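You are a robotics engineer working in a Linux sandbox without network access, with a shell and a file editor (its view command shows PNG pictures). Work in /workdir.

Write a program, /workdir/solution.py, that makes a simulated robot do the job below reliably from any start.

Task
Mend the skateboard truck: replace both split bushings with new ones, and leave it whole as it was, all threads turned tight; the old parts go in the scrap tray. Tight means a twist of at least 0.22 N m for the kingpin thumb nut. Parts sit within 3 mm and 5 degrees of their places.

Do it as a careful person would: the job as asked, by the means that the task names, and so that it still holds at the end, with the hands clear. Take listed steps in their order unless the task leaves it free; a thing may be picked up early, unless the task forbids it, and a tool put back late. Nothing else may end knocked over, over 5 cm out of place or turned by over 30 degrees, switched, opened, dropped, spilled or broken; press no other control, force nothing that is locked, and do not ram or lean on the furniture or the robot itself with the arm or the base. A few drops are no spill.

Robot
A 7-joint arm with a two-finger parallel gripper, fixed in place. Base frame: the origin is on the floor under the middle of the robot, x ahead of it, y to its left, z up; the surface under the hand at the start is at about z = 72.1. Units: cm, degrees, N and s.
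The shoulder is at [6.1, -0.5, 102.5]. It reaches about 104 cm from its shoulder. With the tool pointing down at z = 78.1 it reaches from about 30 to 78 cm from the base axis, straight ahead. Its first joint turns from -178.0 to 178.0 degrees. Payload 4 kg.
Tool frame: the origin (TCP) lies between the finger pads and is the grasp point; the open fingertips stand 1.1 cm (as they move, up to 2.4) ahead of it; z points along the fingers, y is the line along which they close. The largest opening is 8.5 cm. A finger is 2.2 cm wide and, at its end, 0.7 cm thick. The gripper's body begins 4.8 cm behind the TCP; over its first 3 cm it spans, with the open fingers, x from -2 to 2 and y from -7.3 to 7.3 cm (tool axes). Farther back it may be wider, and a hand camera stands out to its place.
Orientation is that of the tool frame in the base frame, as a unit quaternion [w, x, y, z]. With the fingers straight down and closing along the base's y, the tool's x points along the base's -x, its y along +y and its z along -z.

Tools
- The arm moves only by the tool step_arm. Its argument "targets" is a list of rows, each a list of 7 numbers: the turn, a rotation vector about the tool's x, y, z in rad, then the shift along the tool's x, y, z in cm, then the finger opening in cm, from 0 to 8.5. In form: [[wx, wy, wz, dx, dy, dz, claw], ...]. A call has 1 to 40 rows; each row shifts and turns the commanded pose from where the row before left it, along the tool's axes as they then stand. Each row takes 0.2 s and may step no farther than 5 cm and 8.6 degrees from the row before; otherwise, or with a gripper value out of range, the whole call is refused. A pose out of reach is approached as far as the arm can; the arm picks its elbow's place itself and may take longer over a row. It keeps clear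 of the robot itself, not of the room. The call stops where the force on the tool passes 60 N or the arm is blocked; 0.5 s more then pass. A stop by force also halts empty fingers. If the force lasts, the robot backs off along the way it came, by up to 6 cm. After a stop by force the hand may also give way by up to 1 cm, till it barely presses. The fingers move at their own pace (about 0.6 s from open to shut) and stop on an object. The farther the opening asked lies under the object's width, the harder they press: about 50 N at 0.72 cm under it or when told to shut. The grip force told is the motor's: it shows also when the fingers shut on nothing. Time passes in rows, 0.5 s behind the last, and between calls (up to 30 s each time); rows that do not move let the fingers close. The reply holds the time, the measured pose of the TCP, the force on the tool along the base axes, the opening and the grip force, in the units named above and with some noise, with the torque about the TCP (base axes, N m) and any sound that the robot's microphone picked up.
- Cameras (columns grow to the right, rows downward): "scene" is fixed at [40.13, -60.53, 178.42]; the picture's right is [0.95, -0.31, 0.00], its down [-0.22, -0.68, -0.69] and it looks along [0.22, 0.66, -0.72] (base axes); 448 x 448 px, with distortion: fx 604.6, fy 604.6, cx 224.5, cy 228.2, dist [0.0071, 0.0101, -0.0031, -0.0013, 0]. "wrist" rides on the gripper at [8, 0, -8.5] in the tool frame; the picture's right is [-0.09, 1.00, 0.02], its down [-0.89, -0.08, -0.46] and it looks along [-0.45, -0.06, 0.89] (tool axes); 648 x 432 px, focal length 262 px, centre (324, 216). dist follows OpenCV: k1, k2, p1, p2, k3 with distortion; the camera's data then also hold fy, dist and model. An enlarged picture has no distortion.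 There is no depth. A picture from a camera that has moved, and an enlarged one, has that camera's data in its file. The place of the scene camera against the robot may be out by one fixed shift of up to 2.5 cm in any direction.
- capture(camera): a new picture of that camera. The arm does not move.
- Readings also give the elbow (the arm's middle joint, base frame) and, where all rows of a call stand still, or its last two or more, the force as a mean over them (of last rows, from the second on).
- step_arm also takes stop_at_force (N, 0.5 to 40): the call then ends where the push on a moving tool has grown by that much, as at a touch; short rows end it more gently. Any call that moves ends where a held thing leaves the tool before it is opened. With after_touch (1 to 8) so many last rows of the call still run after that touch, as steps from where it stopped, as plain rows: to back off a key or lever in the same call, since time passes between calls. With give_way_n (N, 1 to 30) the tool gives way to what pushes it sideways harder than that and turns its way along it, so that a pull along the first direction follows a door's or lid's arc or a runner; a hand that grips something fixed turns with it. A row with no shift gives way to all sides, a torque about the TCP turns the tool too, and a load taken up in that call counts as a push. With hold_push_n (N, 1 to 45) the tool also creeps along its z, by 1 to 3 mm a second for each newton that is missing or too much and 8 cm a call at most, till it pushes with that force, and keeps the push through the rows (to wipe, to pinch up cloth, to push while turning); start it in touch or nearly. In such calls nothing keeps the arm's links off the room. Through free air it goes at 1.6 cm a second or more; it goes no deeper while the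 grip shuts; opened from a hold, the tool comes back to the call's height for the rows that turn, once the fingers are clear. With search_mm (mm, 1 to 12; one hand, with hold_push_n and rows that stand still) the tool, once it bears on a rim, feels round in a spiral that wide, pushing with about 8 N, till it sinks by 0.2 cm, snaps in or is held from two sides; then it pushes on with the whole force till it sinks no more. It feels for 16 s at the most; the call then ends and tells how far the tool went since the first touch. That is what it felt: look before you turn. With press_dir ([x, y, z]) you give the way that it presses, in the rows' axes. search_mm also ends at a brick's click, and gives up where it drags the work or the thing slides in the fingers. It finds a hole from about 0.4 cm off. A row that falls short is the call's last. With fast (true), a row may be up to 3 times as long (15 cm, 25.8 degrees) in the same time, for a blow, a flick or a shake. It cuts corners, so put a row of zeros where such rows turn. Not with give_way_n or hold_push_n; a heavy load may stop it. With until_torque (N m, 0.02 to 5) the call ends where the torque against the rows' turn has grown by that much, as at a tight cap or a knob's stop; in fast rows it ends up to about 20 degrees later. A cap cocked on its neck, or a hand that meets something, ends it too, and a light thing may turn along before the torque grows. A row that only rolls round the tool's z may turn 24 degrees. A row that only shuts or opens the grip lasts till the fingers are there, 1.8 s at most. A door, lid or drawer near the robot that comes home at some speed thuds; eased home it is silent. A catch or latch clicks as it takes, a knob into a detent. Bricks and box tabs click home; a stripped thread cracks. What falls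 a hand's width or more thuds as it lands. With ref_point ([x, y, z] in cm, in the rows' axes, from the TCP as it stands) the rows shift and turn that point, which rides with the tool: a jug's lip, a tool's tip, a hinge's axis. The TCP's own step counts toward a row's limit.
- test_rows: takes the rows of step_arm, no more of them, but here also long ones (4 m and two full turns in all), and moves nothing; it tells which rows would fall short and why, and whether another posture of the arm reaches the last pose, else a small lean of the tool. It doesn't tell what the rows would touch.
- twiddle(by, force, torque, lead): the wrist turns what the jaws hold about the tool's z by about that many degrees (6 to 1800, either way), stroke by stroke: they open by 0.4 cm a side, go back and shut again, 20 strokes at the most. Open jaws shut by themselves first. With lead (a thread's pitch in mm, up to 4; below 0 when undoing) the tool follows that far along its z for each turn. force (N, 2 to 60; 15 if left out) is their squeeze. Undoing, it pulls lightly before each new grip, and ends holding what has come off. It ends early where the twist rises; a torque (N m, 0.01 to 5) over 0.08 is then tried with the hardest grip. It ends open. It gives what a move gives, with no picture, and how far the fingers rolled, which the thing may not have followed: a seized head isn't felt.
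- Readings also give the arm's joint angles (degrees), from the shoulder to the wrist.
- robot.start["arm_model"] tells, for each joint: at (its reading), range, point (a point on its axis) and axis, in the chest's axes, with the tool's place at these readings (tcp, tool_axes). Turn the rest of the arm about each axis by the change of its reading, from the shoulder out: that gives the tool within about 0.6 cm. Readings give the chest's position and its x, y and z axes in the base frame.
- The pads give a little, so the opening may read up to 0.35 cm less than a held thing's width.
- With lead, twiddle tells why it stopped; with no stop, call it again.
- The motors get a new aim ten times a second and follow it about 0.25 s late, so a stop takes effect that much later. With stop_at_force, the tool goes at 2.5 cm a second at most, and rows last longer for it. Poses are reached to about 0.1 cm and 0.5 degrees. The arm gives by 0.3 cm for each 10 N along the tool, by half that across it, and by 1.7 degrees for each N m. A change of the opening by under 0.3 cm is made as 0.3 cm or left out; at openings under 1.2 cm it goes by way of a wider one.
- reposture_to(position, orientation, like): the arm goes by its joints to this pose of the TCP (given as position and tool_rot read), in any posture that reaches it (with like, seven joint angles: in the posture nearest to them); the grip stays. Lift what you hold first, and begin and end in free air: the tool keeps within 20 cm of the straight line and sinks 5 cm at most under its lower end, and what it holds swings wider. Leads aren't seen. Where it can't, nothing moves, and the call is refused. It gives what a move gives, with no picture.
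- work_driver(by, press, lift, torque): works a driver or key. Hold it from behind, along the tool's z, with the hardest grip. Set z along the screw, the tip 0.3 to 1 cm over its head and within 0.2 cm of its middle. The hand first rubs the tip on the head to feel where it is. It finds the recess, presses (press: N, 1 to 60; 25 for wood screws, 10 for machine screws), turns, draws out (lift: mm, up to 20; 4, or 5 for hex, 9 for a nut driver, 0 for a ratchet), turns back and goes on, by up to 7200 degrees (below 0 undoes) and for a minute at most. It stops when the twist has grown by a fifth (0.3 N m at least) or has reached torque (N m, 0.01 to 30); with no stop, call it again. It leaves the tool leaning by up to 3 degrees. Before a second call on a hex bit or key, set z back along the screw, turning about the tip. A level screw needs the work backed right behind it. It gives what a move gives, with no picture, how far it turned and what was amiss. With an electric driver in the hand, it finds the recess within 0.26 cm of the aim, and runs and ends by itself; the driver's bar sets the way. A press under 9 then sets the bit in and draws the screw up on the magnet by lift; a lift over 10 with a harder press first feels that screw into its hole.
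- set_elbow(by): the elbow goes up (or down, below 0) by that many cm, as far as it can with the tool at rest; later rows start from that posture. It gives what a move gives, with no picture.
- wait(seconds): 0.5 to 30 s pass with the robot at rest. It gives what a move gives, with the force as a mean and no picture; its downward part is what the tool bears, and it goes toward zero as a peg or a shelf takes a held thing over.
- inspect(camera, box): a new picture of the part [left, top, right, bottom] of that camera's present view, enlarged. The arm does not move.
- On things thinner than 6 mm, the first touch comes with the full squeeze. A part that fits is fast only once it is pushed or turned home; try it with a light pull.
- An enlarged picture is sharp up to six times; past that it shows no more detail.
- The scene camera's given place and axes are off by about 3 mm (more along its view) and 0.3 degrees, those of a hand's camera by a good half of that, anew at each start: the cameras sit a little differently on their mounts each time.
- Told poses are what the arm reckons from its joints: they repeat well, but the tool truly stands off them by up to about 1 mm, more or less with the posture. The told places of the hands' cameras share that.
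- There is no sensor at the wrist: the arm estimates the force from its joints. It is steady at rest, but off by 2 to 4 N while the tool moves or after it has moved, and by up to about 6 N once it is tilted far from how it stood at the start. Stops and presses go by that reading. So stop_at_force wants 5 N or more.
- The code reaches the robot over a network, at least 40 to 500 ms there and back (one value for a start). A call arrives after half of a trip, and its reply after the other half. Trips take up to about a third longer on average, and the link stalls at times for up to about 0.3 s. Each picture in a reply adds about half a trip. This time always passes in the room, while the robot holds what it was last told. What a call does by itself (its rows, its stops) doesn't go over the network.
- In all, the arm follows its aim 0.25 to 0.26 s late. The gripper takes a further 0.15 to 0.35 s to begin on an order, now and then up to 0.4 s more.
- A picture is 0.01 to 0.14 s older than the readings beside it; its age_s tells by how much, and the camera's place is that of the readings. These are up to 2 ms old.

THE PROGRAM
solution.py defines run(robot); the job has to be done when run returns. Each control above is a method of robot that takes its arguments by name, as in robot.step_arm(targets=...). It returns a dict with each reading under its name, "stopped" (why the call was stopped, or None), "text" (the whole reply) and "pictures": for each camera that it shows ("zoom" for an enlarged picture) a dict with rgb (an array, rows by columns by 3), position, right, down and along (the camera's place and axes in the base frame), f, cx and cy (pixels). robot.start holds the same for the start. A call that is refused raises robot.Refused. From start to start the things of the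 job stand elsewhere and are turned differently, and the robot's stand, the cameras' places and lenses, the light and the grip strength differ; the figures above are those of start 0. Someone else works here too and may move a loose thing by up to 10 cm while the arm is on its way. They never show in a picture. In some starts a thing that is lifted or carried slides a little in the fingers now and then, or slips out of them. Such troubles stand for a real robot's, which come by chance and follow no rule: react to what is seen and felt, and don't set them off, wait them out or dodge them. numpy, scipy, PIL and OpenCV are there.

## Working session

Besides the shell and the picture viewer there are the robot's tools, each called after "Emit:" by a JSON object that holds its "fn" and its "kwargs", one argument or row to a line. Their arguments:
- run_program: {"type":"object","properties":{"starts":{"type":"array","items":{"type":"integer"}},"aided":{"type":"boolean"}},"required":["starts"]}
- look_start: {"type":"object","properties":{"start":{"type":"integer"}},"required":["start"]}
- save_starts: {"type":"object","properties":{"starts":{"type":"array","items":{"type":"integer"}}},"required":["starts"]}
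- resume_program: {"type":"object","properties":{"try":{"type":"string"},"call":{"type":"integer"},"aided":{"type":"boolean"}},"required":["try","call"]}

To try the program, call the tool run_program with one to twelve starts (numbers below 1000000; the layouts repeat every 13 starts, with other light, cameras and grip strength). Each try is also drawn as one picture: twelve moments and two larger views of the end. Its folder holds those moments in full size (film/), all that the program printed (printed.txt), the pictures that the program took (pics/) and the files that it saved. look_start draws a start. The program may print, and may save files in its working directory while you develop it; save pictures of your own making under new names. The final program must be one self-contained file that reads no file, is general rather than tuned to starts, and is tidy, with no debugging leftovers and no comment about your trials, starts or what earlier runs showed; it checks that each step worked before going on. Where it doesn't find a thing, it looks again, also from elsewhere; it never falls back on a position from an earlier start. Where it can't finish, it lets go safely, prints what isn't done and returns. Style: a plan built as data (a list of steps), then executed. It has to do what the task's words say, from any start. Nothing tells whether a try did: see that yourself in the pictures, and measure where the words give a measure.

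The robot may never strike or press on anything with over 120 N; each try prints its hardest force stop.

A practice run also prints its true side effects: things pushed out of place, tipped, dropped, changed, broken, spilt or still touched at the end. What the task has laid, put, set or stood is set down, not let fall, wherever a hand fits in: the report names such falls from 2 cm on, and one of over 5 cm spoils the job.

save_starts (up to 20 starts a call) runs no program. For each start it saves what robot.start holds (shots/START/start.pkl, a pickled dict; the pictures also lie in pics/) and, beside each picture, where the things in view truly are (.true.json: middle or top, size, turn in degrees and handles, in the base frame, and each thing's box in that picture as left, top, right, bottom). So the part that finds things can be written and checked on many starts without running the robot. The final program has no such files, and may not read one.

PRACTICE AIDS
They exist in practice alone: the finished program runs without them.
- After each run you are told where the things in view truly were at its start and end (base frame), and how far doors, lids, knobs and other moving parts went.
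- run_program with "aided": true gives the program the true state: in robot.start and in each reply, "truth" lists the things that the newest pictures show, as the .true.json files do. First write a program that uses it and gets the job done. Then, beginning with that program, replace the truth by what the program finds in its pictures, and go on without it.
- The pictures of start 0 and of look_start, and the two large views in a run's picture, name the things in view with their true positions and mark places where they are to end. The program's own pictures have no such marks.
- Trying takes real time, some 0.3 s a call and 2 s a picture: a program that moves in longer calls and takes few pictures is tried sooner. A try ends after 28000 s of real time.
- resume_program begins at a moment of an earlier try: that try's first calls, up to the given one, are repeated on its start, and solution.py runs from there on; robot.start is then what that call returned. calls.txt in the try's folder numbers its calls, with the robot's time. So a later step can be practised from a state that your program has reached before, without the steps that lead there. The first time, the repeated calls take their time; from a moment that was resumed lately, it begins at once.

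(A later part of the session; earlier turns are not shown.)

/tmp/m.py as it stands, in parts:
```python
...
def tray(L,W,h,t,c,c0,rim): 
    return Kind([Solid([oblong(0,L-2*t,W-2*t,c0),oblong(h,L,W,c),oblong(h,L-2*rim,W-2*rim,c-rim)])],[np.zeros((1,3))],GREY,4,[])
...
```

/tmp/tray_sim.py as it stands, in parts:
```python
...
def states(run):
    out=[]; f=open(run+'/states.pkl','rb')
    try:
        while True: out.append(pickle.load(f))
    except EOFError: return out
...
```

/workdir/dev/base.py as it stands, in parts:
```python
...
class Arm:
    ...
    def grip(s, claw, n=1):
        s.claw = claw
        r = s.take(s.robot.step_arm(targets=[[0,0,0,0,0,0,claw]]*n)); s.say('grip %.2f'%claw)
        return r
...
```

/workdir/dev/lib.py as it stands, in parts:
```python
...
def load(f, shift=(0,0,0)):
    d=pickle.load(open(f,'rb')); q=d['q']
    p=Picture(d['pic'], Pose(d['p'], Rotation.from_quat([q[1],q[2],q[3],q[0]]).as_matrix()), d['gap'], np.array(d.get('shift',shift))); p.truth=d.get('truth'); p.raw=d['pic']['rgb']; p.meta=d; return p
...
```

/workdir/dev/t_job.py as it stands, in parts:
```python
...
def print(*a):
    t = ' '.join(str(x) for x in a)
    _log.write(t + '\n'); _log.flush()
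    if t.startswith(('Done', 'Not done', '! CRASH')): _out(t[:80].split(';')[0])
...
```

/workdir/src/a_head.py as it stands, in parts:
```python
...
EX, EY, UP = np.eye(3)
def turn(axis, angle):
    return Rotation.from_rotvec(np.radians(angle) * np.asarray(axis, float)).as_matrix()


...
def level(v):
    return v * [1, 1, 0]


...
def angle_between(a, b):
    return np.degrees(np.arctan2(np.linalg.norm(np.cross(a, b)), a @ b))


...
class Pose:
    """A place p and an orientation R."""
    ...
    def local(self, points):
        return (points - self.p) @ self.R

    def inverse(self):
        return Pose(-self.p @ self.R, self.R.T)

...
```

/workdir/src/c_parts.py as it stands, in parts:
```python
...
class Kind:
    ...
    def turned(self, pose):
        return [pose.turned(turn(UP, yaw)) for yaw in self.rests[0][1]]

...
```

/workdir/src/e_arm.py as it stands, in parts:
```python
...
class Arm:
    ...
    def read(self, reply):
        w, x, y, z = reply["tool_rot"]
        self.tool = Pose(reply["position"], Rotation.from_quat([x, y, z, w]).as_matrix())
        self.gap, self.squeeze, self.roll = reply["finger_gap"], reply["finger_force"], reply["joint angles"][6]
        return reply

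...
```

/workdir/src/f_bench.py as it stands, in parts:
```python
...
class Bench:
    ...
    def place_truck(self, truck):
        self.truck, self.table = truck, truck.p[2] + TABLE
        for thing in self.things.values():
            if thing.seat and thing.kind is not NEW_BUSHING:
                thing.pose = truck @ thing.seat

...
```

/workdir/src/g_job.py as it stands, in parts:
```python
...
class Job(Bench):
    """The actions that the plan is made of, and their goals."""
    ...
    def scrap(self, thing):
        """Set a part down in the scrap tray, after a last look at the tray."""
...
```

Emit:
{"fn": "run_program", "kwargs": {
  "starts": [0,1,2,4,5,6,7,9,10,12,16,21],
  "aided": true
}}

```text
start 0: the program ran to its end; ended at 1183 s after 301 calls; force stops 0; side effects: none; picture: runs/033_start0/film.png
truly, at the start (base frame, cm): barrel bushing middle [58.9, 24.2, 73.2], turned 16.0 degrees; wheeled truck hanger middle [73.2, 5.1, 82.7], turned -91.0 degrees; barrel bushing middle [57.0, 19.6, 73.2], turned -124.0 degrees; kingpin thumb nut middle [73.1, 2.9, 84.7], turned -91.0 degrees; split bushing middle [73.1, 2.9, 83.1], turned -91.0 degrees; scrap tray inside top [80.8, 26.8, 72.5], turned -75.0 degrees; spares tray middle [58.2, 20.1, 72.7], turned -93.0 degrees
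truly, at the end (base frame, cm): barrel bushing middle [73.2, 2.9, 83.1], turned -166.0 degrees; wheeled truck hanger middle [73.2, 5.0, 82.7], turned -91.0 degrees; kingpin thumb nut middle [73.1, 2.9, 84.7], turned -99.0 degrees; split bushing middle [78.4, 24.2, 73.2], turned 3.0 degrees; split bushing middle [83.0, 27.6, 73.2], turned 19.0 degrees; scrap tray inside top [80.9, 26.9, 72.5], turned -75.0 degrees; spares tray middle [58.2, 20.1, 72.7], turned -93.0 degrees; scrap tray middle [80.9, 26.9, 73.6], turned -75.0 degrees
Done: both bushings are replaced, the nut is tight and the old ones lie in the s

start 1: the program ran to its end; ended at 1199 s after 337 calls; force stops 0; side effects: none; picture: runs/033_start1/film.png
truly, at the start (base frame, cm): barrel bushing middle [24.2, 61.7, 72.6], turned 2.0 degrees; wheeled truck hanger middle [50.7, 43.5, 82.1], turned -52.0 degrees; barrel bushing middle [24.3, 55.4, 72.6], turned 55.0 degrees; kingpin thumb nut middle [52.0, 41.8, 84.4], turned -150.0 degrees; split bushing middle [52.0, 41.8, 82.5], turned -52.0 degrees; scrap tray inside top [37.2, 68.3, 71.9], turned -38.0 degrees; spares tray middle [25.2, 58.2, 72.1], turned -66.0 degrees
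truly, at the end (base frame, cm): wheeled truck hanger middle [50.7, 43.5, 82.1], turned -52.0 degrees; barrel bushing middle [52.1, 41.8, 82.5], turned -31.0 degrees; kingpin thumb nut middle [52.0, 41.8, 84.1], turned -159.0 degrees; split bushing middle [35.7, 67.4, 72.6], turned 66.0 degrees; split bushing middle [38.1, 70.3, 72.6], turned 173.0 degrees; scrap tray inside top [37.2, 68.5, 71.9], turned -38.0 degrees; spares tray middle [23.9, 60.0, 72.1], turned -71.0 degrees
Done: both bushings are replaced, the nut is tight and the old ones lie in the s

start 2: the program ran to its end; ended at 972 s after 248 calls; force stops 0; side effects: none; picture: runs/033_start2/film.png
truly, at the start (base frame, cm): barrel bushing middle [54.7, 20.1, 72.6], turned -16.0 degrees; wheeled truck hanger middle [71.5, -0.4, 82.1], turned -92.0 degrees; barrel bushing middle [60.3, 12.1, 72.6], turned 99.0 degrees; kingpin thumb nut middle [71.4, -2.6, 84.1], turned -92.0 degrees; split bushing middle [71.4, -2.6, 82.4], turned -92.0 degrees; scrap tray inside top [77.9, 25.5, 71.9], turned -101.0 degrees
truly, at the end (base frame, cm): barrel bushing middle [71.5, -2.6, 82.4], turned -128.0 degrees; wheeled truck hanger middle [71.6, -0.4, 82.1], turned -93.0 degrees; kingpin thumb nut middle [71.4, -2.6, 84.1], turned 152.0 degrees; split bushing middle [80.9, 23.9, 72.6], turned -160.0 degrees; split bushing middle [79.9, 26.2, 72.6], turned 19.0 degrees; scrap tray inside top [77.9, 25.5, 71.9], turned -101.0 degrees; spares tray middle [58.4, 17.0, 72.1], turned -46.0 degrees; truck leaflet middle [96.9, 3.9, 84.7], turned -92.0 degrees; scrap tray middle [77.9, 25.5, 73.0], turned -101.0 degrees
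Done: both bushings are replaced, the nut is tight and the old ones lie in the s

start 4: the program ran to its end; ended at 864 s after 248 calls; force stops 0; side effects: none; picture: runs/033_start4/film.png
truly, at the start (base frame, cm): barrel bushing middle [69.2, -6.9, 73.1], turned 162.0 degrees; wheeled truck hanger middle [61.0, -30.7, 82.6], turned -134.0 degrees; barrel bushing middle [68.0, -11.7, 73.1], turned -3.0 degrees; kingpin thumb nut middle [59.5, -32.3, 84.9], turned 117.0 degrees; split bushing middle [59.5, -32.3, 83.0], turned -134.0 degrees; scrap tray inside top [80.9, -20.9, 72.4], turned -114.0 degrees
truly, at the end (base frame, cm): barrel bushing middle [59.5, -32.3, 83.0], turned 28.0 degrees; wheeled truck hanger middle [61.0, -30.8, 82.6], turned -134.0 degrees; kingpin thumb nut middle [59.5, -32.3, 84.6], turned 102.0 degrees; split bushing middle [78.6, -21.4, 73.1], turned -15.0 degrees; split bushing middle [82.1, -20.8, 73.1], turned -16.0 degrees; scrap tray inside top [80.9, -20.9, 72.4], turned -114.0 degrees; spares tray middle [70.5, -10.0, 72.6], turned -98.0 degrees; scrap tray middle [80.9, -20.9, 73.5], turned -114.0 degrees
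Done: both bushings are replaced, the nut is tight and the old ones lie in the s

start 5: the program ran to its end; ended at 1108 s after 322 calls; force stops 0; side effects: none; picture: runs/033_start5/film.png
truly, at the start (base frame, cm): barrel bushing middle [55.1, 20.7, 73.2], turned -35.0 degrees; wheeled truck hanger middle [66.6, -2.2, 82.7], turned -97.0 degrees; barrel bushing middle [53.4, 12.0, 73.2], turned -82.0 degrees; kingpin thumb nut middle [66.4, -4.4, 84.7], turned -97.0 degrees; split bushing middle [66.4, -4.4, 83.0], turned -97.0 degrees; scrap tray inside top [75.4, 21.3, 72.5], turned -90.0 degrees; spares tray middle [54.7, 17.4, 72.7], turned -116.0 degrees
truly, at the end (base frame, cm): barrel bushing middle [66.4, -4.4, 83.0], turned -98.0 degrees; wheeled truck hanger middle [66.7, -2.2, 82.7], turned -97.0 degrees; kingpin thumb nut middle [66.4, -4.4, 84.7], turned -39.0 degrees; split bushing middle [76.8, 22.0, 73.6], turned -73.0 degrees; split bushing middle [74.1, 22.8, 73.2], turned 17.0 degrees; scrap tray inside top [75.5, 21.3, 72.5], turned -90.0 degrees; spares tray middle [54.7, 17.4, 72.7], turned -116.0 degrees; scrap tray middle [75.5, 21.3, 73.6], turned -90.0 degrees; truck leaflet middle [93.6, -8.6, 85.3], turned -105.0 degrees
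Done: both bushings are replaced, the nut is tight and the old ones lie in the s

start 6: the program ran to its end; ended at 1048 s after 287 calls; force stops 0; side effects: none; picture: runs/033_start6/film.png
truly, at the start (base frame, cm): barrel bushing middle [31.0, 56.8, 72.2], turned -59.0 degrees; wheeled truck hanger middle [50.2, 50.7, 81.7], turned -46.0 degrees; barrel bushing middle [35.4, 54.2, 72.2], turned 65.0 degrees; kingpin thumb nut middle [51.8, 49.1, 83.7], turned -46.0 degrees; split bushing middle [51.8, 49.1, 80.0], turned -46.0 degrees; split bushing middle [51.8, 49.1, 82.0], turned -46.0 degrees; scrap tray inside top [39.7, 74.1, 71.5], turned -40.0 degrees
truly, at the end (base frame, cm): barrel bushing middle [51.8, 49.1, 80.0], turned -152.0 degrees; wheeled truck hanger middle [50.3, 50.7, 81.7], turned -46.0 degrees; barrel bushing middle [51.7, 49.1, 82.0], turned -11.0 degrees; kingpin thumb nut middle [51.8, 49.1, 83.7], turned 146.0 degrees; split bushing middle [38.0, 73.1, 72.2], turned 67.0 degrees; split bushing middle [40.4, 75.7, 72.2], turned -45.0 degrees; scrap tray inside top [39.8, 74.4, 71.5], turned -40.0 degrees; spares tray middle [33.6, 57.9, 71.7], turned -45.0 degrees; scrap tray middle [39.8, 74.4, 72.6], turned -40.0 degrees
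Done: both bushings are replaced, the nut is tight and the old ones lie in the s

start 7: the program ran to its end; ended at 480 s after 130 calls; force stops 0; side effects: none; picture: runs/033_start7/film.png
truly, at the start (base frame, cm): barrel bushing middle [51.6, 25.1, 72.6], turned -38.0 degrees; wheeled truck hanger middle [64.0, -5.3, 82.1], turned -89.0 degrees; barrel bushing middle [53.1, 18.1, 72.6], turned 126.0 degrees; kingpin thumb nut middle [64.1, -7.5, 84.3], turned 51.0 degrees; split bushing middle [64.1, -7.5, 80.5], turned -89.0 degrees; split bushing middle [64.1, -7.5, 82.5], turned -89.0 degrees; scrap tray inside top [71.2, 16.5, 71.9], turned -94.0 degrees
truly, at the end (base frame, cm): barrel bushing middle [51.6, 25.1, 72.6], turned -38.0 degrees; wheeled truck hanger middle [40.3, -2.8, 74.0], turned 159.0 degrees; barrel bushing middle [53.1, 18.1, 72.6], turned 126.0 degrees; kingpin thumb nut middle [45.3, -29.8, 72.5], turned 136.0 degrees; split bushing middle [41.5, -33.7, 72.2], turned 1.0 degrees; split bushing middle [71.4, 16.9, 72.6], turned 14.0 degrees; scrap tray inside top [71.3, 16.5, 71.9], turned -94.0 degrees; spares tray middle [53.6, 23.1, 72.1], turned -72.0 degrees; scrap tray middle [71.3, 16.5, 73.0], turned -94.0 degrees
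Not done: scrap the lower split bushing

start 9: the program ran to its end; ended at 666 s after 188 calls; force stops 0; side effects: none; picture: runs/033_start9/film.png
truly, at the start (base frame, cm): barrel bushing middle [57.1, 43.9, 72.3], turned 72.0 degrees; wheeled truck hanger middle [71.8, 21.3, 81.8], turned -85.0 degrees; barrel bushing middle [59.1, 37.2, 72.3], turned 126.0 degrees; kingpin thumb nut middle [72.0, 19.2, 83.9], turned -85.0 degrees; split bushing middle [72.0, 19.2, 80.2], turned -85.0 degrees; split bushing middle [72.0, 19.2, 82.2], turned -85.0 degrees; scrap tray inside top [76.8, 51.0, 71.6], turned -99.0 degrees
truly, at the end (base frame, cm): 
Not done: scrap the lower split bushing

start 10: the program ran to its end; ended at 1622 s after 364 calls; force stops 0; side effects: none; picture: runs/033_start10/film.png
truly, at the start (base frame, cm): barrel bushing middle [58.1, 33.8, 74.0], turned -15.0 degrees; wheeled truck hanger middle [71.9, 10.9, 83.5], turned -84.0 degrees; barrel bushing middle [54.4, 26.2, 74.0], turned -9.0 degrees; kingpin thumb nut middle [72.2, 8.7, 85.7], turned 100.0 degrees; split bushing middle [72.2, 8.7, 81.8], turned -84.0 degrees; split bushing middle [72.2, 8.7, 83.8], turned -84.0 degrees; scrap tray inside top [77.1, 34.0, 73.3], turned -68.0 degrees; spares tray middle [57.6, 28.9, 73.5], turned -115.0 degrees
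truly, at the end (base frame, cm): barrel bushing middle [58.1, 33.8, 74.0], turned -15.0 degrees; wheeled truck hanger middle [63.3, 6.4, 81.0], turned -58.0 degrees; barrel bushing middle [72.2, 8.7, 81.8], turned -62.0 degrees; kingpin thumb nut middle [56.3, -13.1, 73.8], turned -141.0 degrees; split bushing middle [75.1, 33.3, 74.0], turned 27.0 degrees; split bushing middle [78.4, 35.1, 74.0], turned 26.0 degrees; scrap tray inside top [77.2, 34.1, 73.3], turned -68.0 degrees; spares tray middle [57.6, 28.9, 73.5], turned -115.0 degrees; truck leaflet middle [96.7, 6.0, 86.1], turned -85.0 degrees; scrap tray middle [77.2, 34.1, 74.4], turned -68.0 degrees
Not done: fit the hanger

start 12: the program ran to its end; ended at 757 s after 195 calls; force stops 0; side effects: none; picture: runs/033_start12/film.png
truly, at the start (base frame, cm): barrel bushing middle [26.3, 57.1, 72.8], turned 117.0 degrees; wheeled truck hanger middle [50.1, 50.9, 82.3], turned -50.0 degrees; barrel bushing middle [31.9, 53.3, 72.8], turned 86.0 degrees; kingpin thumb nut middle [51.6, 49.3, 84.3], turned -50.0 degrees; split bushing middle [51.6, 49.3, 82.6], turned -50.0 degrees; scrap tray inside top [41.3, 74.3, 72.1], turned -53.0 degrees
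truly, at the end (base frame, cm): barrel bushing middle [26.3, 57.1, 72.8], turned 117.0 degrees; wheeled truck hanger middle [36.4, 32.6, 74.1], turned 134.0 degrees; barrel bushing middle [51.6, 49.3, 80.6], turned -25.0 degrees; kingpin thumb nut middle [49.7, 18.9, 72.6], turned 39.0 degrees; split bushing middle [41.0, 73.1, 72.8], turned 66.0 degrees; split bushing middle [42.2, 76.7, 72.8], turned 66.0 degrees; scrap tray inside top [41.4, 74.4, 72.1], turned -53.0 degrees; spares tray middle [29.9, 56.8, 72.3], turned -39.0 degrees; scrap tray middle [41.4, 74.4, 73.2], turned -53.0 degrees
Not done: fit the hanger

start 16: the program ran to its end; ended at 1149 s after 330 calls; force stops 0; side effects: none; picture: runs/033_start16/film.png
truly, at the start (base frame, cm): barrel bushing middle [59.5, 25.8, 73.2], turned -173.0 degrees; wheeled truck hanger middle [69.3, 1.1, 82.7], turned -92.0 degrees; barrel bushing middle [55.0, 21.2, 73.2], turned -12.0 degrees; kingpin thumb nut middle [69.2, -1.1, 84.9], turned 168.0 degrees; split bushing middle [69.2, -1.1, 81.1], turned -92.0 degrees; split bushing middle [69.2, -1.1, 83.1], turned -92.0 degrees; scrap tray inside top [82.8, 25.9, 72.5], turned -89.0 degrees
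truly, at the end (base frame, cm): barrel bushing middle [69.3, -1.2, 81.1], turned 128.0 degrees; wheeled truck hanger middle [69.4, 1.1, 82.7], turned -92.0 degrees; barrel bushing middle [69.3, -1.1, 83.1], turned -149.0 degrees; kingpin thumb nut middle [69.2, -1.1, 84.8], turned 9.0 degrees; split bushing middle [81.2, 24.8, 73.2], turned 19.0 degrees; split bushing middle [84.4, 26.5, 73.2], turned 16.0 degrees; scrap tray inside top [83.0, 25.9, 72.5], turned -89.0 degrees; spares tray middle [59.0, 24.0, 72.7], turned -137.0 degrees; truck leaflet middle [91.8, -6.5, 85.4], turned -93.0 degrees
Done: both bushings are replaced, the nut is tight and the old ones lie in the s

start 21: the program ran to its end; ended at 531 s after 178 calls; force stops 0; side effects: none; picture: runs/033_start21/film.png
truly, at the start (base frame, cm): barrel bushing middle [61.9, 40.0, 73.9], turned -86.0 degrees; wheeled truck hanger middle [65.7, 7.9, 83.4], turned -92.0 degrees; barrel bushing middle [58.8, 34.4, 73.9], turned -119.0 degrees; kingpin thumb nut middle [65.6, 5.7, 85.4], turned 38.0 degrees; split bushing middle [65.6, 5.7, 81.7], turned -92.0 degrees; split bushing middle [65.6, 5.7, 83.7], turned -92.0 degrees; scrap tray inside top [72.7, 30.9, 73.2], turned -93.0 degrees
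truly, at the end (base frame, cm): barrel bushing middle [61.9, 40.0, 73.9], turned -86.0 degrees; wheeled truck hanger middle [47.5, 3.2, 75.2], turned -2.0 degrees; barrel bushing middle [58.8, 34.4, 73.9], turned -119.0 degrees; split bushing middle [76.7, 22.1, 73.9], turned -57.0 degrees; split bushing middle [71.2, 32.1, 73.9], turned 26.0 degrees; scrap tray inside top [72.7, 31.0, 73.2], turned -93.0 degrees; scrap tray middle [72.7, 31.0, 74.3], turned -93.0 degrees
Not done: scrap the lower split bushing
```

```bash
cd /workdir && for s in 7 9 10 12 21; do echo == $s; grep -n "DROP\|Setback" runs/033_start$s/log.txt | cut -d: -f2- | uniq -c | cut -c1-150; grep "  M " runs/033_start$s/log.txt | tail -1 | cut -c1-200; done; cat dev/where.py
```

```text
== 7
      1 ! DROP lift off the hanger and lay it aside 0.65 [-14.43  -0.09   2.48]
      1 Setback (lift off the hanger and lay it aside): forced
      5 Setback (scrap the lower split bushing): there is no free place for it in reach
  M glimpse OLD_BUSHING [129] 0.80 [ 41.49 -33.67  72.24] yaw -0.0 z [-0.3  0.1 57.3] | truck [-22.9  -25.9   -7.53] yaw -0.6 z [-0.3  0.1 57.3] | err [-0.01  0.03  0.04] y1.0 t0
== 9
      1 ! DROP lift off the hanger and lay it aside 0.31 [-6.15  2.94  8.67]
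      1 Setback (lift off the hanger and lay it aside): forced
      1 ! DROP scrap the lower split bushing 0.66 [ 5.27 22.98 -2.66]
      1 Setback (scrap the lower split bushing): forced
      5 Setback (scrap the lower split bushing): the hand cannot get at it
  M glimpse SCRAP_TRAY [186] 0.75 [76.87 51.   71.2 ] yaw -98.6 z [ 0.   0.  57.3] | truck [ 7.73 31.38 -8.25] yaw -103.7 z [ 0.   0.  57.3] | err [-0.03 -0.1  -1.5 ] y-99.0 t0
== 10
      1 ! DROP undo the thumb nut and lay it aside 0.84 [-19.57 -20.63  -3.49]
      1 Setback (undo the thumb nut and lay it aside): forced
      1 ! DROP fit the hanger 0.53 [-5.58  2.87  8.7 ]
      1 Setback (fit the hanger): forced
      1 Setback (fit the hanger): it is nowhere to be seen
  M look_closer HANGER [361, 363, 351] 0.09 [29.29 48.24 80.23] yaw 96.0 z [-51.1  -3.8  25.7] | truck [-38.29  43.98  -0.85] yaw 89.7 z [-51.2   1.8  25.7] | err [-34.01  41.84  -0.77] y-58.0 t41
== 12
      1 ! DROP lift off the hanger and lay it aside 0.57 [-11.71   1.14   3.73]
      1 Setback (lift off the hanger and lay it aside): forced
      1 ! DROP fit the hanger 0.66 [-23.79  -6.64   0.45]
      1 Setback (fit the hanger): forced
      5 Setback (fit the hanger): there is no free place for it in reach
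  M see_grip HANGER [191] 0.26 [131.94  -4.19  72.74] yaw -125.7 z [ -0.7 -13.4  55.7] | hand [  32.15 -103.44    2.04] yaw -93.2 z [ 17.6  43.8 -32.4] | err [ 95.94 -36.29  -9.46] y130.0 t7
== 21
      1 ! DROP scrap the lower split bushing 0.45 [ 4.39 14.24  0.09]
      1 Setback (scrap the lower split bushing): forced
      5 Setback (scrap the lower split bushing): the hand cannot get at it
  M glimpse SCRAP_TRAY [176] 0.81 [72.77 31.02 72.8 ] yaw 87.2 z [-0.  -0.  57.3] | truck [ 6.26 25.57 -8.23] yaw 89.1 z [-0.  -0.  57.3] | err [ 0.07  0.02 -1.5 ] y-93.0 t0
exec(open('/workdir/dev/lib.py').read())
def where(run,name):
    T=[s for s in states(run) if s[2]['truck']][-1][2]['truck']; T=Pose(*T); known=[]; out=[]
    for f in sorted(glob.glob('/workdir/runs/%s/m[0-9]*.pkl'%run)):
        for x in pickle.load(open(f,'rb'))['truth'] or []:
            if name in x['name'] and 'centre' in x and 'goal' not in x['name']:
                p=T.local(np.array(x['centre']))
                if all(np.linalg.norm(p-k)>.8 for k in known): known.append(p); out.append('%s %s t%s'%(f[-7:-4],p.round(1).tolist(),x['tilt']))
    print('; '.join(out[-4:]))
if __name__=='__main__':
    for a in sys.argv[1:]:
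        r,n=a.split(':'); print(r,end=': '); where(r,n)
```

```bash
cd /workdir && python -c "
import cv2,numpy as np,glob
ims=[]
for s in (7,9,10,12,21):
    im=cv2.imread(sorted(glob.glob('runs/033_start%d/film/*.png'%s))[-1])[:,120:520].copy(); cv2.putText(im,str(s),(5,25),0,.8,(0,255,255),2); ims.append(im)
ims.append(ims[0]*0)
cv2.imwrite('/tmp/a.png',np.vstack([np.hstack(ims[:3]),np.hstack(ims[3:])]))
"
```

```text
(no output)
```

View /tmp/a.png

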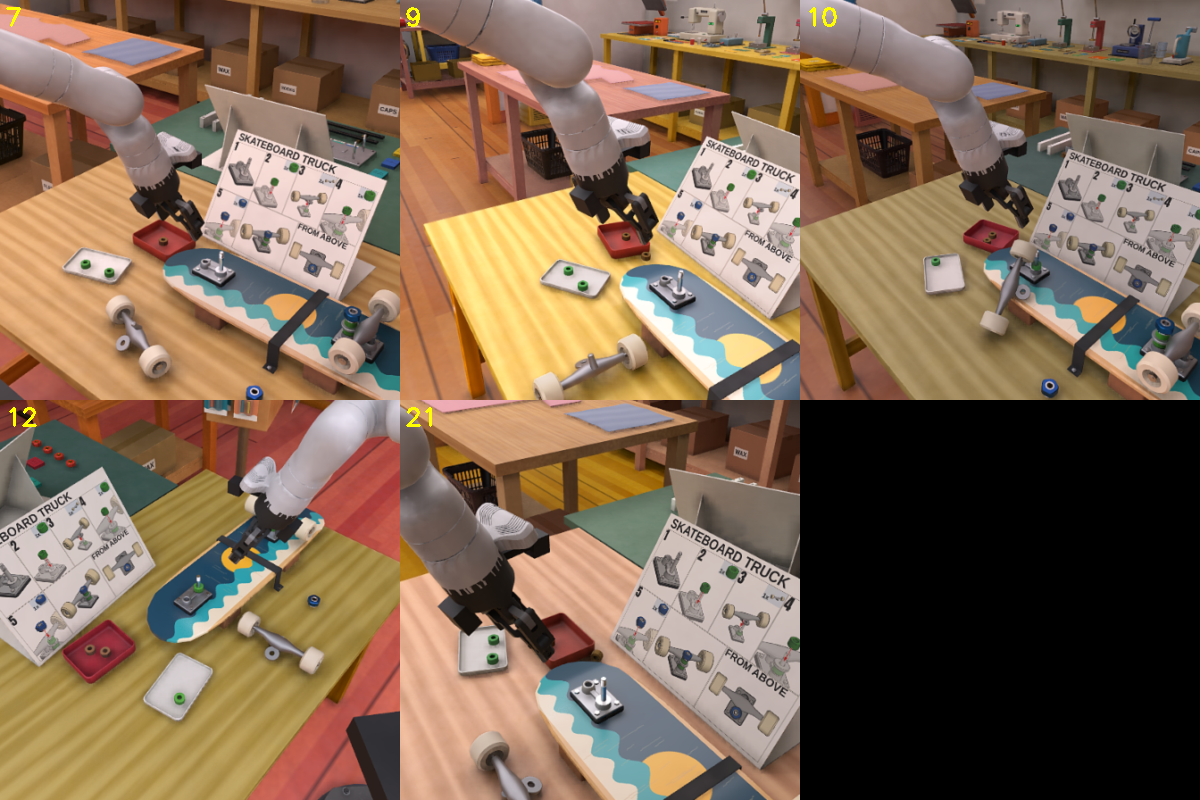

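```bash
cd /workdir && awk '/STEP scrap the lower/,0' runs/033_start7/log.txt | cut -c1-200 | grep -v "^   \." | head -14; grep -n "SCRAP_TRAY" runs/033_start7/log.txt | cut -c1-170 | head -5; echo; grep -n "see_grip HANGER\|DROP" runs/033_start12/log.txt | cut -c1-210 | tail -12 | head -8; cat dev/crop.py | head -20
```

```text
STEP scrap the lower split bushing call 102
  M glimpse OLD_BUSHING [105] 0.74 [64.13 -7.52 80.57] yaw 0.6 z [ 0.   0.  57.3] | truck [0.02 0.   0.8 ] yaw 0.0 z [ 0.   0.  57.3] | err [ 0.03 -0.02  0.07] y-89.0 t0
  M see_grip OLD_BUSHING [110] 0.77 [64.15 -7.5  85.74] yaw 0.6 z [-0.   0.2 57.3] | hand [ 0.01 -0.04  1.88] yaw -90.0 z [ -0.    0.  -57.3] | err [ 0.05 -0.    0.04] y-89.0 t0
Setback (scrap the lower split bushing): there is no free place for it in reach
  M see_grip OLD_BUSHING [112] 0.78 [64.17 -7.54 86.74] yaw 0.6 z [ 0.   0.1 57.3] | hand [-0.   -0.04  1.9 ] yaw -90.0 z [  0.   -0.1 -57.3] | err [0.07 0.06 0.04] y-89.0 t0
Setback (scrap the lower split bushing): there is no free place for it in reach
  M see_grip OLD_BUSHING [114] 0.78 [64.17 -7.55 87.73] yaw 0.6 z [-0.1  0.  57.3] | hand [-0.02 -0.01  1.92] yaw -90.0 z [ -0.1  -0.2 -57.3] | err [ 0.07 -0.05  0.03] y-89.0 t0
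Setback (scrap the lower split bushing): there is no free place for it in reach
  M see_grip OLD_BUSHING [116] 0.77 [64.19 -7.54 88.74] yaw 0.6 z [ 0.  -0.  57.3] | hand [-0.01 -0.02  1.93] yaw -90.0 z [  0.   -0.2 -57.3] | err [ 0.09 -0.04  0.04] y-89.0 t0
Setback (scrap the lower split bushing): there is no free place for it in reach
  M see_grip OLD_BUSHING [118] 0.75 [64.21 -7.53 89.82] yaw 0.6 z [-0.   0.  57.3] | hand [-0.04 -0.01  1.94] yaw -90.0 z [ -0.   -0.1 -57.3] | err [ 0.11 -0.03  0.02] y-89.0 t0
Setback (scrap the lower split bushing): there is no free place for it in reach
  M see_grip OLD_BUSHING [120] 0.76 [64.17 -7.49 90.8 ] yaw 0.6 z [-0.1 -0.  57.3] | hand [-0.03 -0.03  1.94] yaw -90.0 z [ -0.1  -0.2 -57.3] | err [ 0.07  0.01 -0.  ] y-89.0 t0
  M see_grip OLD_BUSHING [123] 0.82 [ 41.41 -33.8   74.22] yaw 90.6 z [ 0.2 -0.3 57.3] | hand [ 0.02 -0.03  1.94] yaw -90.0 z [  0.1  -0.2 -57.3] | err [ 0.01 -0.   -0.08] y1.0 t0
24:  L SCRAP_TRAY 22 [0.49, 0.48, 0.45, 0.36, 0.23] [array([ 7.5, 23.9, -8.2])] 1.3s
27:  M look_closer SCRAP_TRAY [24, 26] 0.73 [71.29 16.49 71.53] yaw -93.6 z [-0.   0.  57.3] | truck [ 7.44 23.94 -8.23] yaw -94.2 z [-0.   0.  57.3] | err [ 0.09 -0.01 -
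88:  M glimpse SCRAP_TRAY [81] 0.71 [71.27 16.54 71.53] yaw -93.6 z [-0.   0.  57.3] | truck [ 7.42 23.99 -8.24] yaw -94.2 z [-0.   0.  57.3] | err [ 0.07  0.04 -1.47] y-

198:  M see_grip HANGER [181] 0.24 [54.55 25.23 77.16] yaw -140.4 z [ 2.6 -2.2 57.2] | hand [ 18.52 -18.1   -2.32] yaw -90.2 z [ -0.9  42.9 -38. ] | err [18.55 -6.87  0.06] y130.0 t7
199:  M see_grip HANGER [181] 0.41 [134.85  -3.92  79.3 ] yaw -126.2 z [-4.9 -7.7 56.6] | hand [  37.46 -104.22    1.72] yaw -94.5 z [ 15.9  39.8 -38. ] | err [ 98.85 -36.02   2.2 ] y130.0 t7
202:  M see_grip HANGER [183] 0.00 [-326.88  138.89   68.44] yaw -126.1 z [-5.  -7.7 56.6] | hand [-119.06  353.07   -7.49] yaw -94.5 z [ 15.9  39.8 -38. ] | err [-362.88  106.69   -9.66] y130.0 t7
203:  M see_grip HANGER [183] 0.15 [140.25  -4.69  68.44] yaw -126.2 z [  1.3 -13.5  55.7] | hand [  37.72 -110.18   -1.62] yaw -93.9 z [ 16.5  45.  -31.4] | err [104.25 -36.89  -9.66] y130.0 t7
206:  M see_grip HANGER [185] 0.00 [-325.41  138.31   69.63] yaw -126.1 z [-5.  -7.7 56.6] | hand [-118.56  351.52   -7.55] yaw -94.5 z [ 15.9  39.8 -38. ] | err [-361.31  106.21   -9.57] y130.0 t7
207:  M see_grip HANGER [185] 0.24 [140.28  -4.42  69.63] yaw -127.8 z [ -0.2 -13.8  55.6] | hand [  40.8  -109.08    1.02] yaw -90.8 z [ 15.9  44.9 -31.9] | err [104.38 -36.52  -9.57] y130.0 t7
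210:  M see_grip HANGER [187] 0.00 [-313.02  135.65   71.12] yaw -126.2 z [-4.9 -7.8 56.5] | hand [-114.21  339.67   -6.79] yaw -94.5 z [ 15.9  39.8 -38. ] | err [-348.92  103.45   -9.08] y130.0 t7
211:  M see_grip HANGER [187] 0.00 [-162.29   89.24   75.4 ] yaw -126.2 z [-4.9 -7.8 56.5] | hand [-62.65 190.58  -4.32] yaw -94.5 z [ 15.9  39.8 -38. ] | err [-198.19   57.04   -4.8 ] y130.0 t7
exec(open('/workdir/dev/lib.py').read())
def truck_of(run): return Pose(*[s for s in states(run) if s[2]['truck']][-1][2]['truck'])
def crops(run, local, n0, k=4, half=3.5, size=220, n1=10000):
    P=truck_of(run).at(local); out=[]
    for f in sorted(glob.glob('/workdir/runs/%s/m[0-9]*.pkl'%run)):
        if not n0<=int(f[-7:-4])<=n1: continue
        p=loadm(f)
        if not p.shows(P[None])[0]: continue
        uv=p.pixels(P); h=half*p.scale(P)
        M=np.array([[size/2/h,0,size/2-uv[0]*size/2/h],[0,size/2/h,size/2-uv[1]*size/2/h]])
        im=cv2.warpAffine(np.ascontiguousarray(p.raw),M,(size,size),flags=cv2.INTER_CUBIC); cv2.putText(im,'%s %s %.0f'%(run[9:],f[-7:-4],p.scale(P)),(3,14),0,.45,(255,255,0),1); out.append(im)
        if len(out)==k: break
    return out+[np.zeros((size,size,3),np.uint8)]*(k-len(out))
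```

```bash
cd /workdir && grep -n "see_grip HANGER\|DROP" runs/033_start12/log.txt | cut -c1-210 | tail -17 | head -5; cat > dev/scrap_sim.py <<'EOF'
exec(open('/workdir/dev/crop.py').read())
class Fake:
    Refused=KeyError
    start=pickle.load(open('/workdir/shots/0/start.pkl','rb'))
def job_of(run, step):
    job=Job(Fake)
    s=[s for s in states(run) if step in s[0]][-1][2]
    job.place_truck(Pose(*s['truck']))
    for k,p in s['things'].items(): job.things[k].pose=p and Pose(*p)
    return job
class Stop(Exception): pass
def release_of(job, thing):
    job.held=thing; job.grip=thing.kind.grip
    def travel(t,*a): raise Stop(t+-5*UP)
    job.travel=travel
    try: job.scrap(thing)
    except Stop as s: r=s.args[0]
    except Setback: r=None
    job.held=None
    return r
if __name__=='__main__':
    rng=np.random.default_rng(0)
    for run in sys.argv[1:]:
        out=[]
        for i in range(4):
            job=job_of(run,'undo the thumb'); tray=job.things['scrap tray']
            if i: tray.pose=(tray.pose+level(rng.normal(0,.15*i,3))).turned(turn(UP,rng.normal(0,i)))
            job.things['nut'].pose=None; txt=[]
            for n in ('old upper','old lower'):
                th=job.things[n]; t=time.time(); r=release_of(job,th)
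                if not r: txt.append('NONE'); break
                p=r@th.kind.grip.inverse(); th.pose=Pose((*p.p[:2],job.table+1.1)); job.things['hanger'].pose=None
                txt.append('%s l%.0f %.0fs'%(tray.pose.local(p.p)[:2].round(1).tolist(),angle_between(r.z,-UP),time.time()-t))
            out.append(' '.join(txt))
        print(run[4:],'r%.0f'%np.hypot(*tray.pose.p[:2]),' | '.join(out))
EOF
ls -d runs/033_* runs/027_start8 runs/027_start22 | xargs -n1 basename | OMP_NUM_THREADS=1 xargs -P 7 -n1 python dev/scrap_sim.py
```

```text
106:! DROP lift off the hanger and lay it aside 0.57 [-11.71   1.14   3.73]
171:  M see_grip HANGER [157] 0.56 [25.5  39.5  77.34] yaw 118.1 z [ 29.3  15.5 -46.7] | hand [-8.62  1.13 -2.12] yaw 90.9 z [ -0.  -56.8   7.6] | err [0.9  0.5  0.44] y-151.0 t146
173:! DROP fit the hanger 0.66 [-23.79  -6.64   0.45]
194:  M see_grip HANGER [178] 0.44 [35.07 41.09 76.18] yaw 165.3 z [-12.9 -50.2  24.5] | hand [ 8.62 -2.04 -1.3 ] yaw -89.8 z [ -0.1  45.4 -35. ] | err [-0.13 -0.61 -0.82] y74.0 t64
195:  M see_grip HANGER [178] 0.44 [35.07 41.09 76.17] yaw 165.3 z [-12.9 -50.2  24.5] | hand [ 8.62 -2.05 -1.3 ] yaw -89.8 z [ -0.1  45.4 -35. ] | err [-0.13 -0.61 -0.83] y74.0 t64
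start10 r84 [-1.0, 1.5] l15 1s [-0.0, -2.0] l9 1s | [-0.0, 1.5] l15 1s [-0.0, -2.0] l9 1s | [-0.0, 1.5] l15 1s [-0.0, -2.0] l9 1s | [-0.0, 1.5] l15 1s [-0.0, -2.0] l9 1s
start1 r77 [0.5, -1.9] l12 1s [-0.5, 1.5] l3 1s | [0.5, -1.9] l12 1s [-0.5, 1.5] l3 1s | [0.4, -2.0] l12 1s [-0.5, 1.5] l3 1s | [0.5, -1.5] l9 1s [-1.0, 2.5] l0 1s
start8 r78 [0.0, 2.0] l0 1s [0.9, -1.8] l18 1s | [1.0, 1.5] l3 1s [1.5, -1.5] l18 1s | [1.0, 2.0] l0 1s [1.5, -1.5] l15 1s | [1.0, 2.0] l0 1s [1.0, -1.5] l15 1s
start0 r85 [0.2, -2.0] l18 1s [0.5, 1.5] l12 1s | [0.2, -2.0] l18 1s [0.5, 1.5] l12 1s | [0.1, -2.0] l18 1s [-0.0, 1.5] l12 1s | [0.5, -1.5] l15 1s [-0.0, 2.0] l9 1s
start16 r86 [-0.5, 1.0] l18 1s [1.5, -2.0] l12 1s | [-0.5, 1.0] l18 1s [1.0, -2.0] l12 1s | [-0.5, 1.0] l18 1s [1.0, -2.0] l12 1s | [-0.5, 1.0] l18 1s [1.5, -2.0] l12 1s
start12 r84 [0.9, -1.8] l24 1s [-1.5, 1.5] l15 1s | [0.9, -1.8] l24 1s [-1.5, 1.5] l15 1s | [0.9, -1.8] l24 1s [-1.5, 1.5] l15 1s | [0.9, -1.8] l24 1s [-0.5, 1.5] l15 1s
start22 r92 [1.4, -1.4] l33 2s [-2.0, 1.0] l24 1s | [1.4, -1.4] l33 2s [-2.0, 1.0] l24 1s | [1.4, -1.5] l33 1s [-1.5, 0.5] l27 1s | [1.5, -1.0] l30 1s [-2.0, 0.5] l24 1s
start2 r81 [1.0, -1.7] l12 1s [-0.5, 1.5] l6 1s | [1.0, -1.7] l12 1s [-0.5, 1.5] l6 1s | [1.0, -1.7] l12 1s [-1.0, 1.0] l6 0s | [1.0, -1.7] l12 0s [-2.0, 1.0] l3 1s
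start21 r79 [-1.0, -1.5] l3 1s [-0.9, 1.8] l12 1s | [-1.0, -1.5] l3 1s [-1.0, 2.0] l21 1s | [-1.0, 1.0] l12 1s [2.0, -2.0] l0 1s | [-0.5, -1.5] l0 0s [-1.5, 1.5] l15 1s
start4 r83 [0.5, -1.0] l12 1s [-1.5, 2.0] l6 1s | [0.5, -1.0] l12 1s [-1.5, 2.0] l6 1s | [1.0, -1.5] l12 0s [-1.5, 1.5] l6 1s | [0.5, -1.0] l12 0s [-1.5, 2.0] l6 1s
start5 r78 [-1.0, -1.5] l0 1s [-0.6, 1.9] l18 1s | [-1.5, -1.5] l0 1s [-1.0, 2.0] l18 1s | [-0.5, -1.5] l0 1s [-1.5, 1.5] l12 0s | [-0.5, -1.5] l0 0s [-0.6, 1.9] l15 0s
start6 r83 [0.5, -1.9] l21 1s [-1.5, 1.0] l15 1s | [0.5, -1.9] l21 1s [-1.5, 1.0] l15 1s | [0.5, -1.9] l21 1s [0.5, 1.5] l15 1s | [0.5, -1.0] l18 0s [-1.0, 2.0] l12 0s
start9 r92 [1.4, -1.4] l33 1s [-2.0, 0.5] l24 0s | [1.4, -1.4] l33 1s [-2.0, 0.5] l24 1s | [1.4, -1.5] l33 1s [-1.5, 1.0] l24 1s | [1.0, -1.5] l30 1s [-1.5, 1.0] l24 0s
start7 r73 [-0.5, 0.0] l12 2s NONE | [0.0, -2.0] l3 0s [-0.5, 1.0] l18 0s | [-0.5, 0.0] l12 0s [2.0, 2.5] l30 1s | [0.5, -2.0] l3 0s [-0.6, 1.9] l21 0s
```

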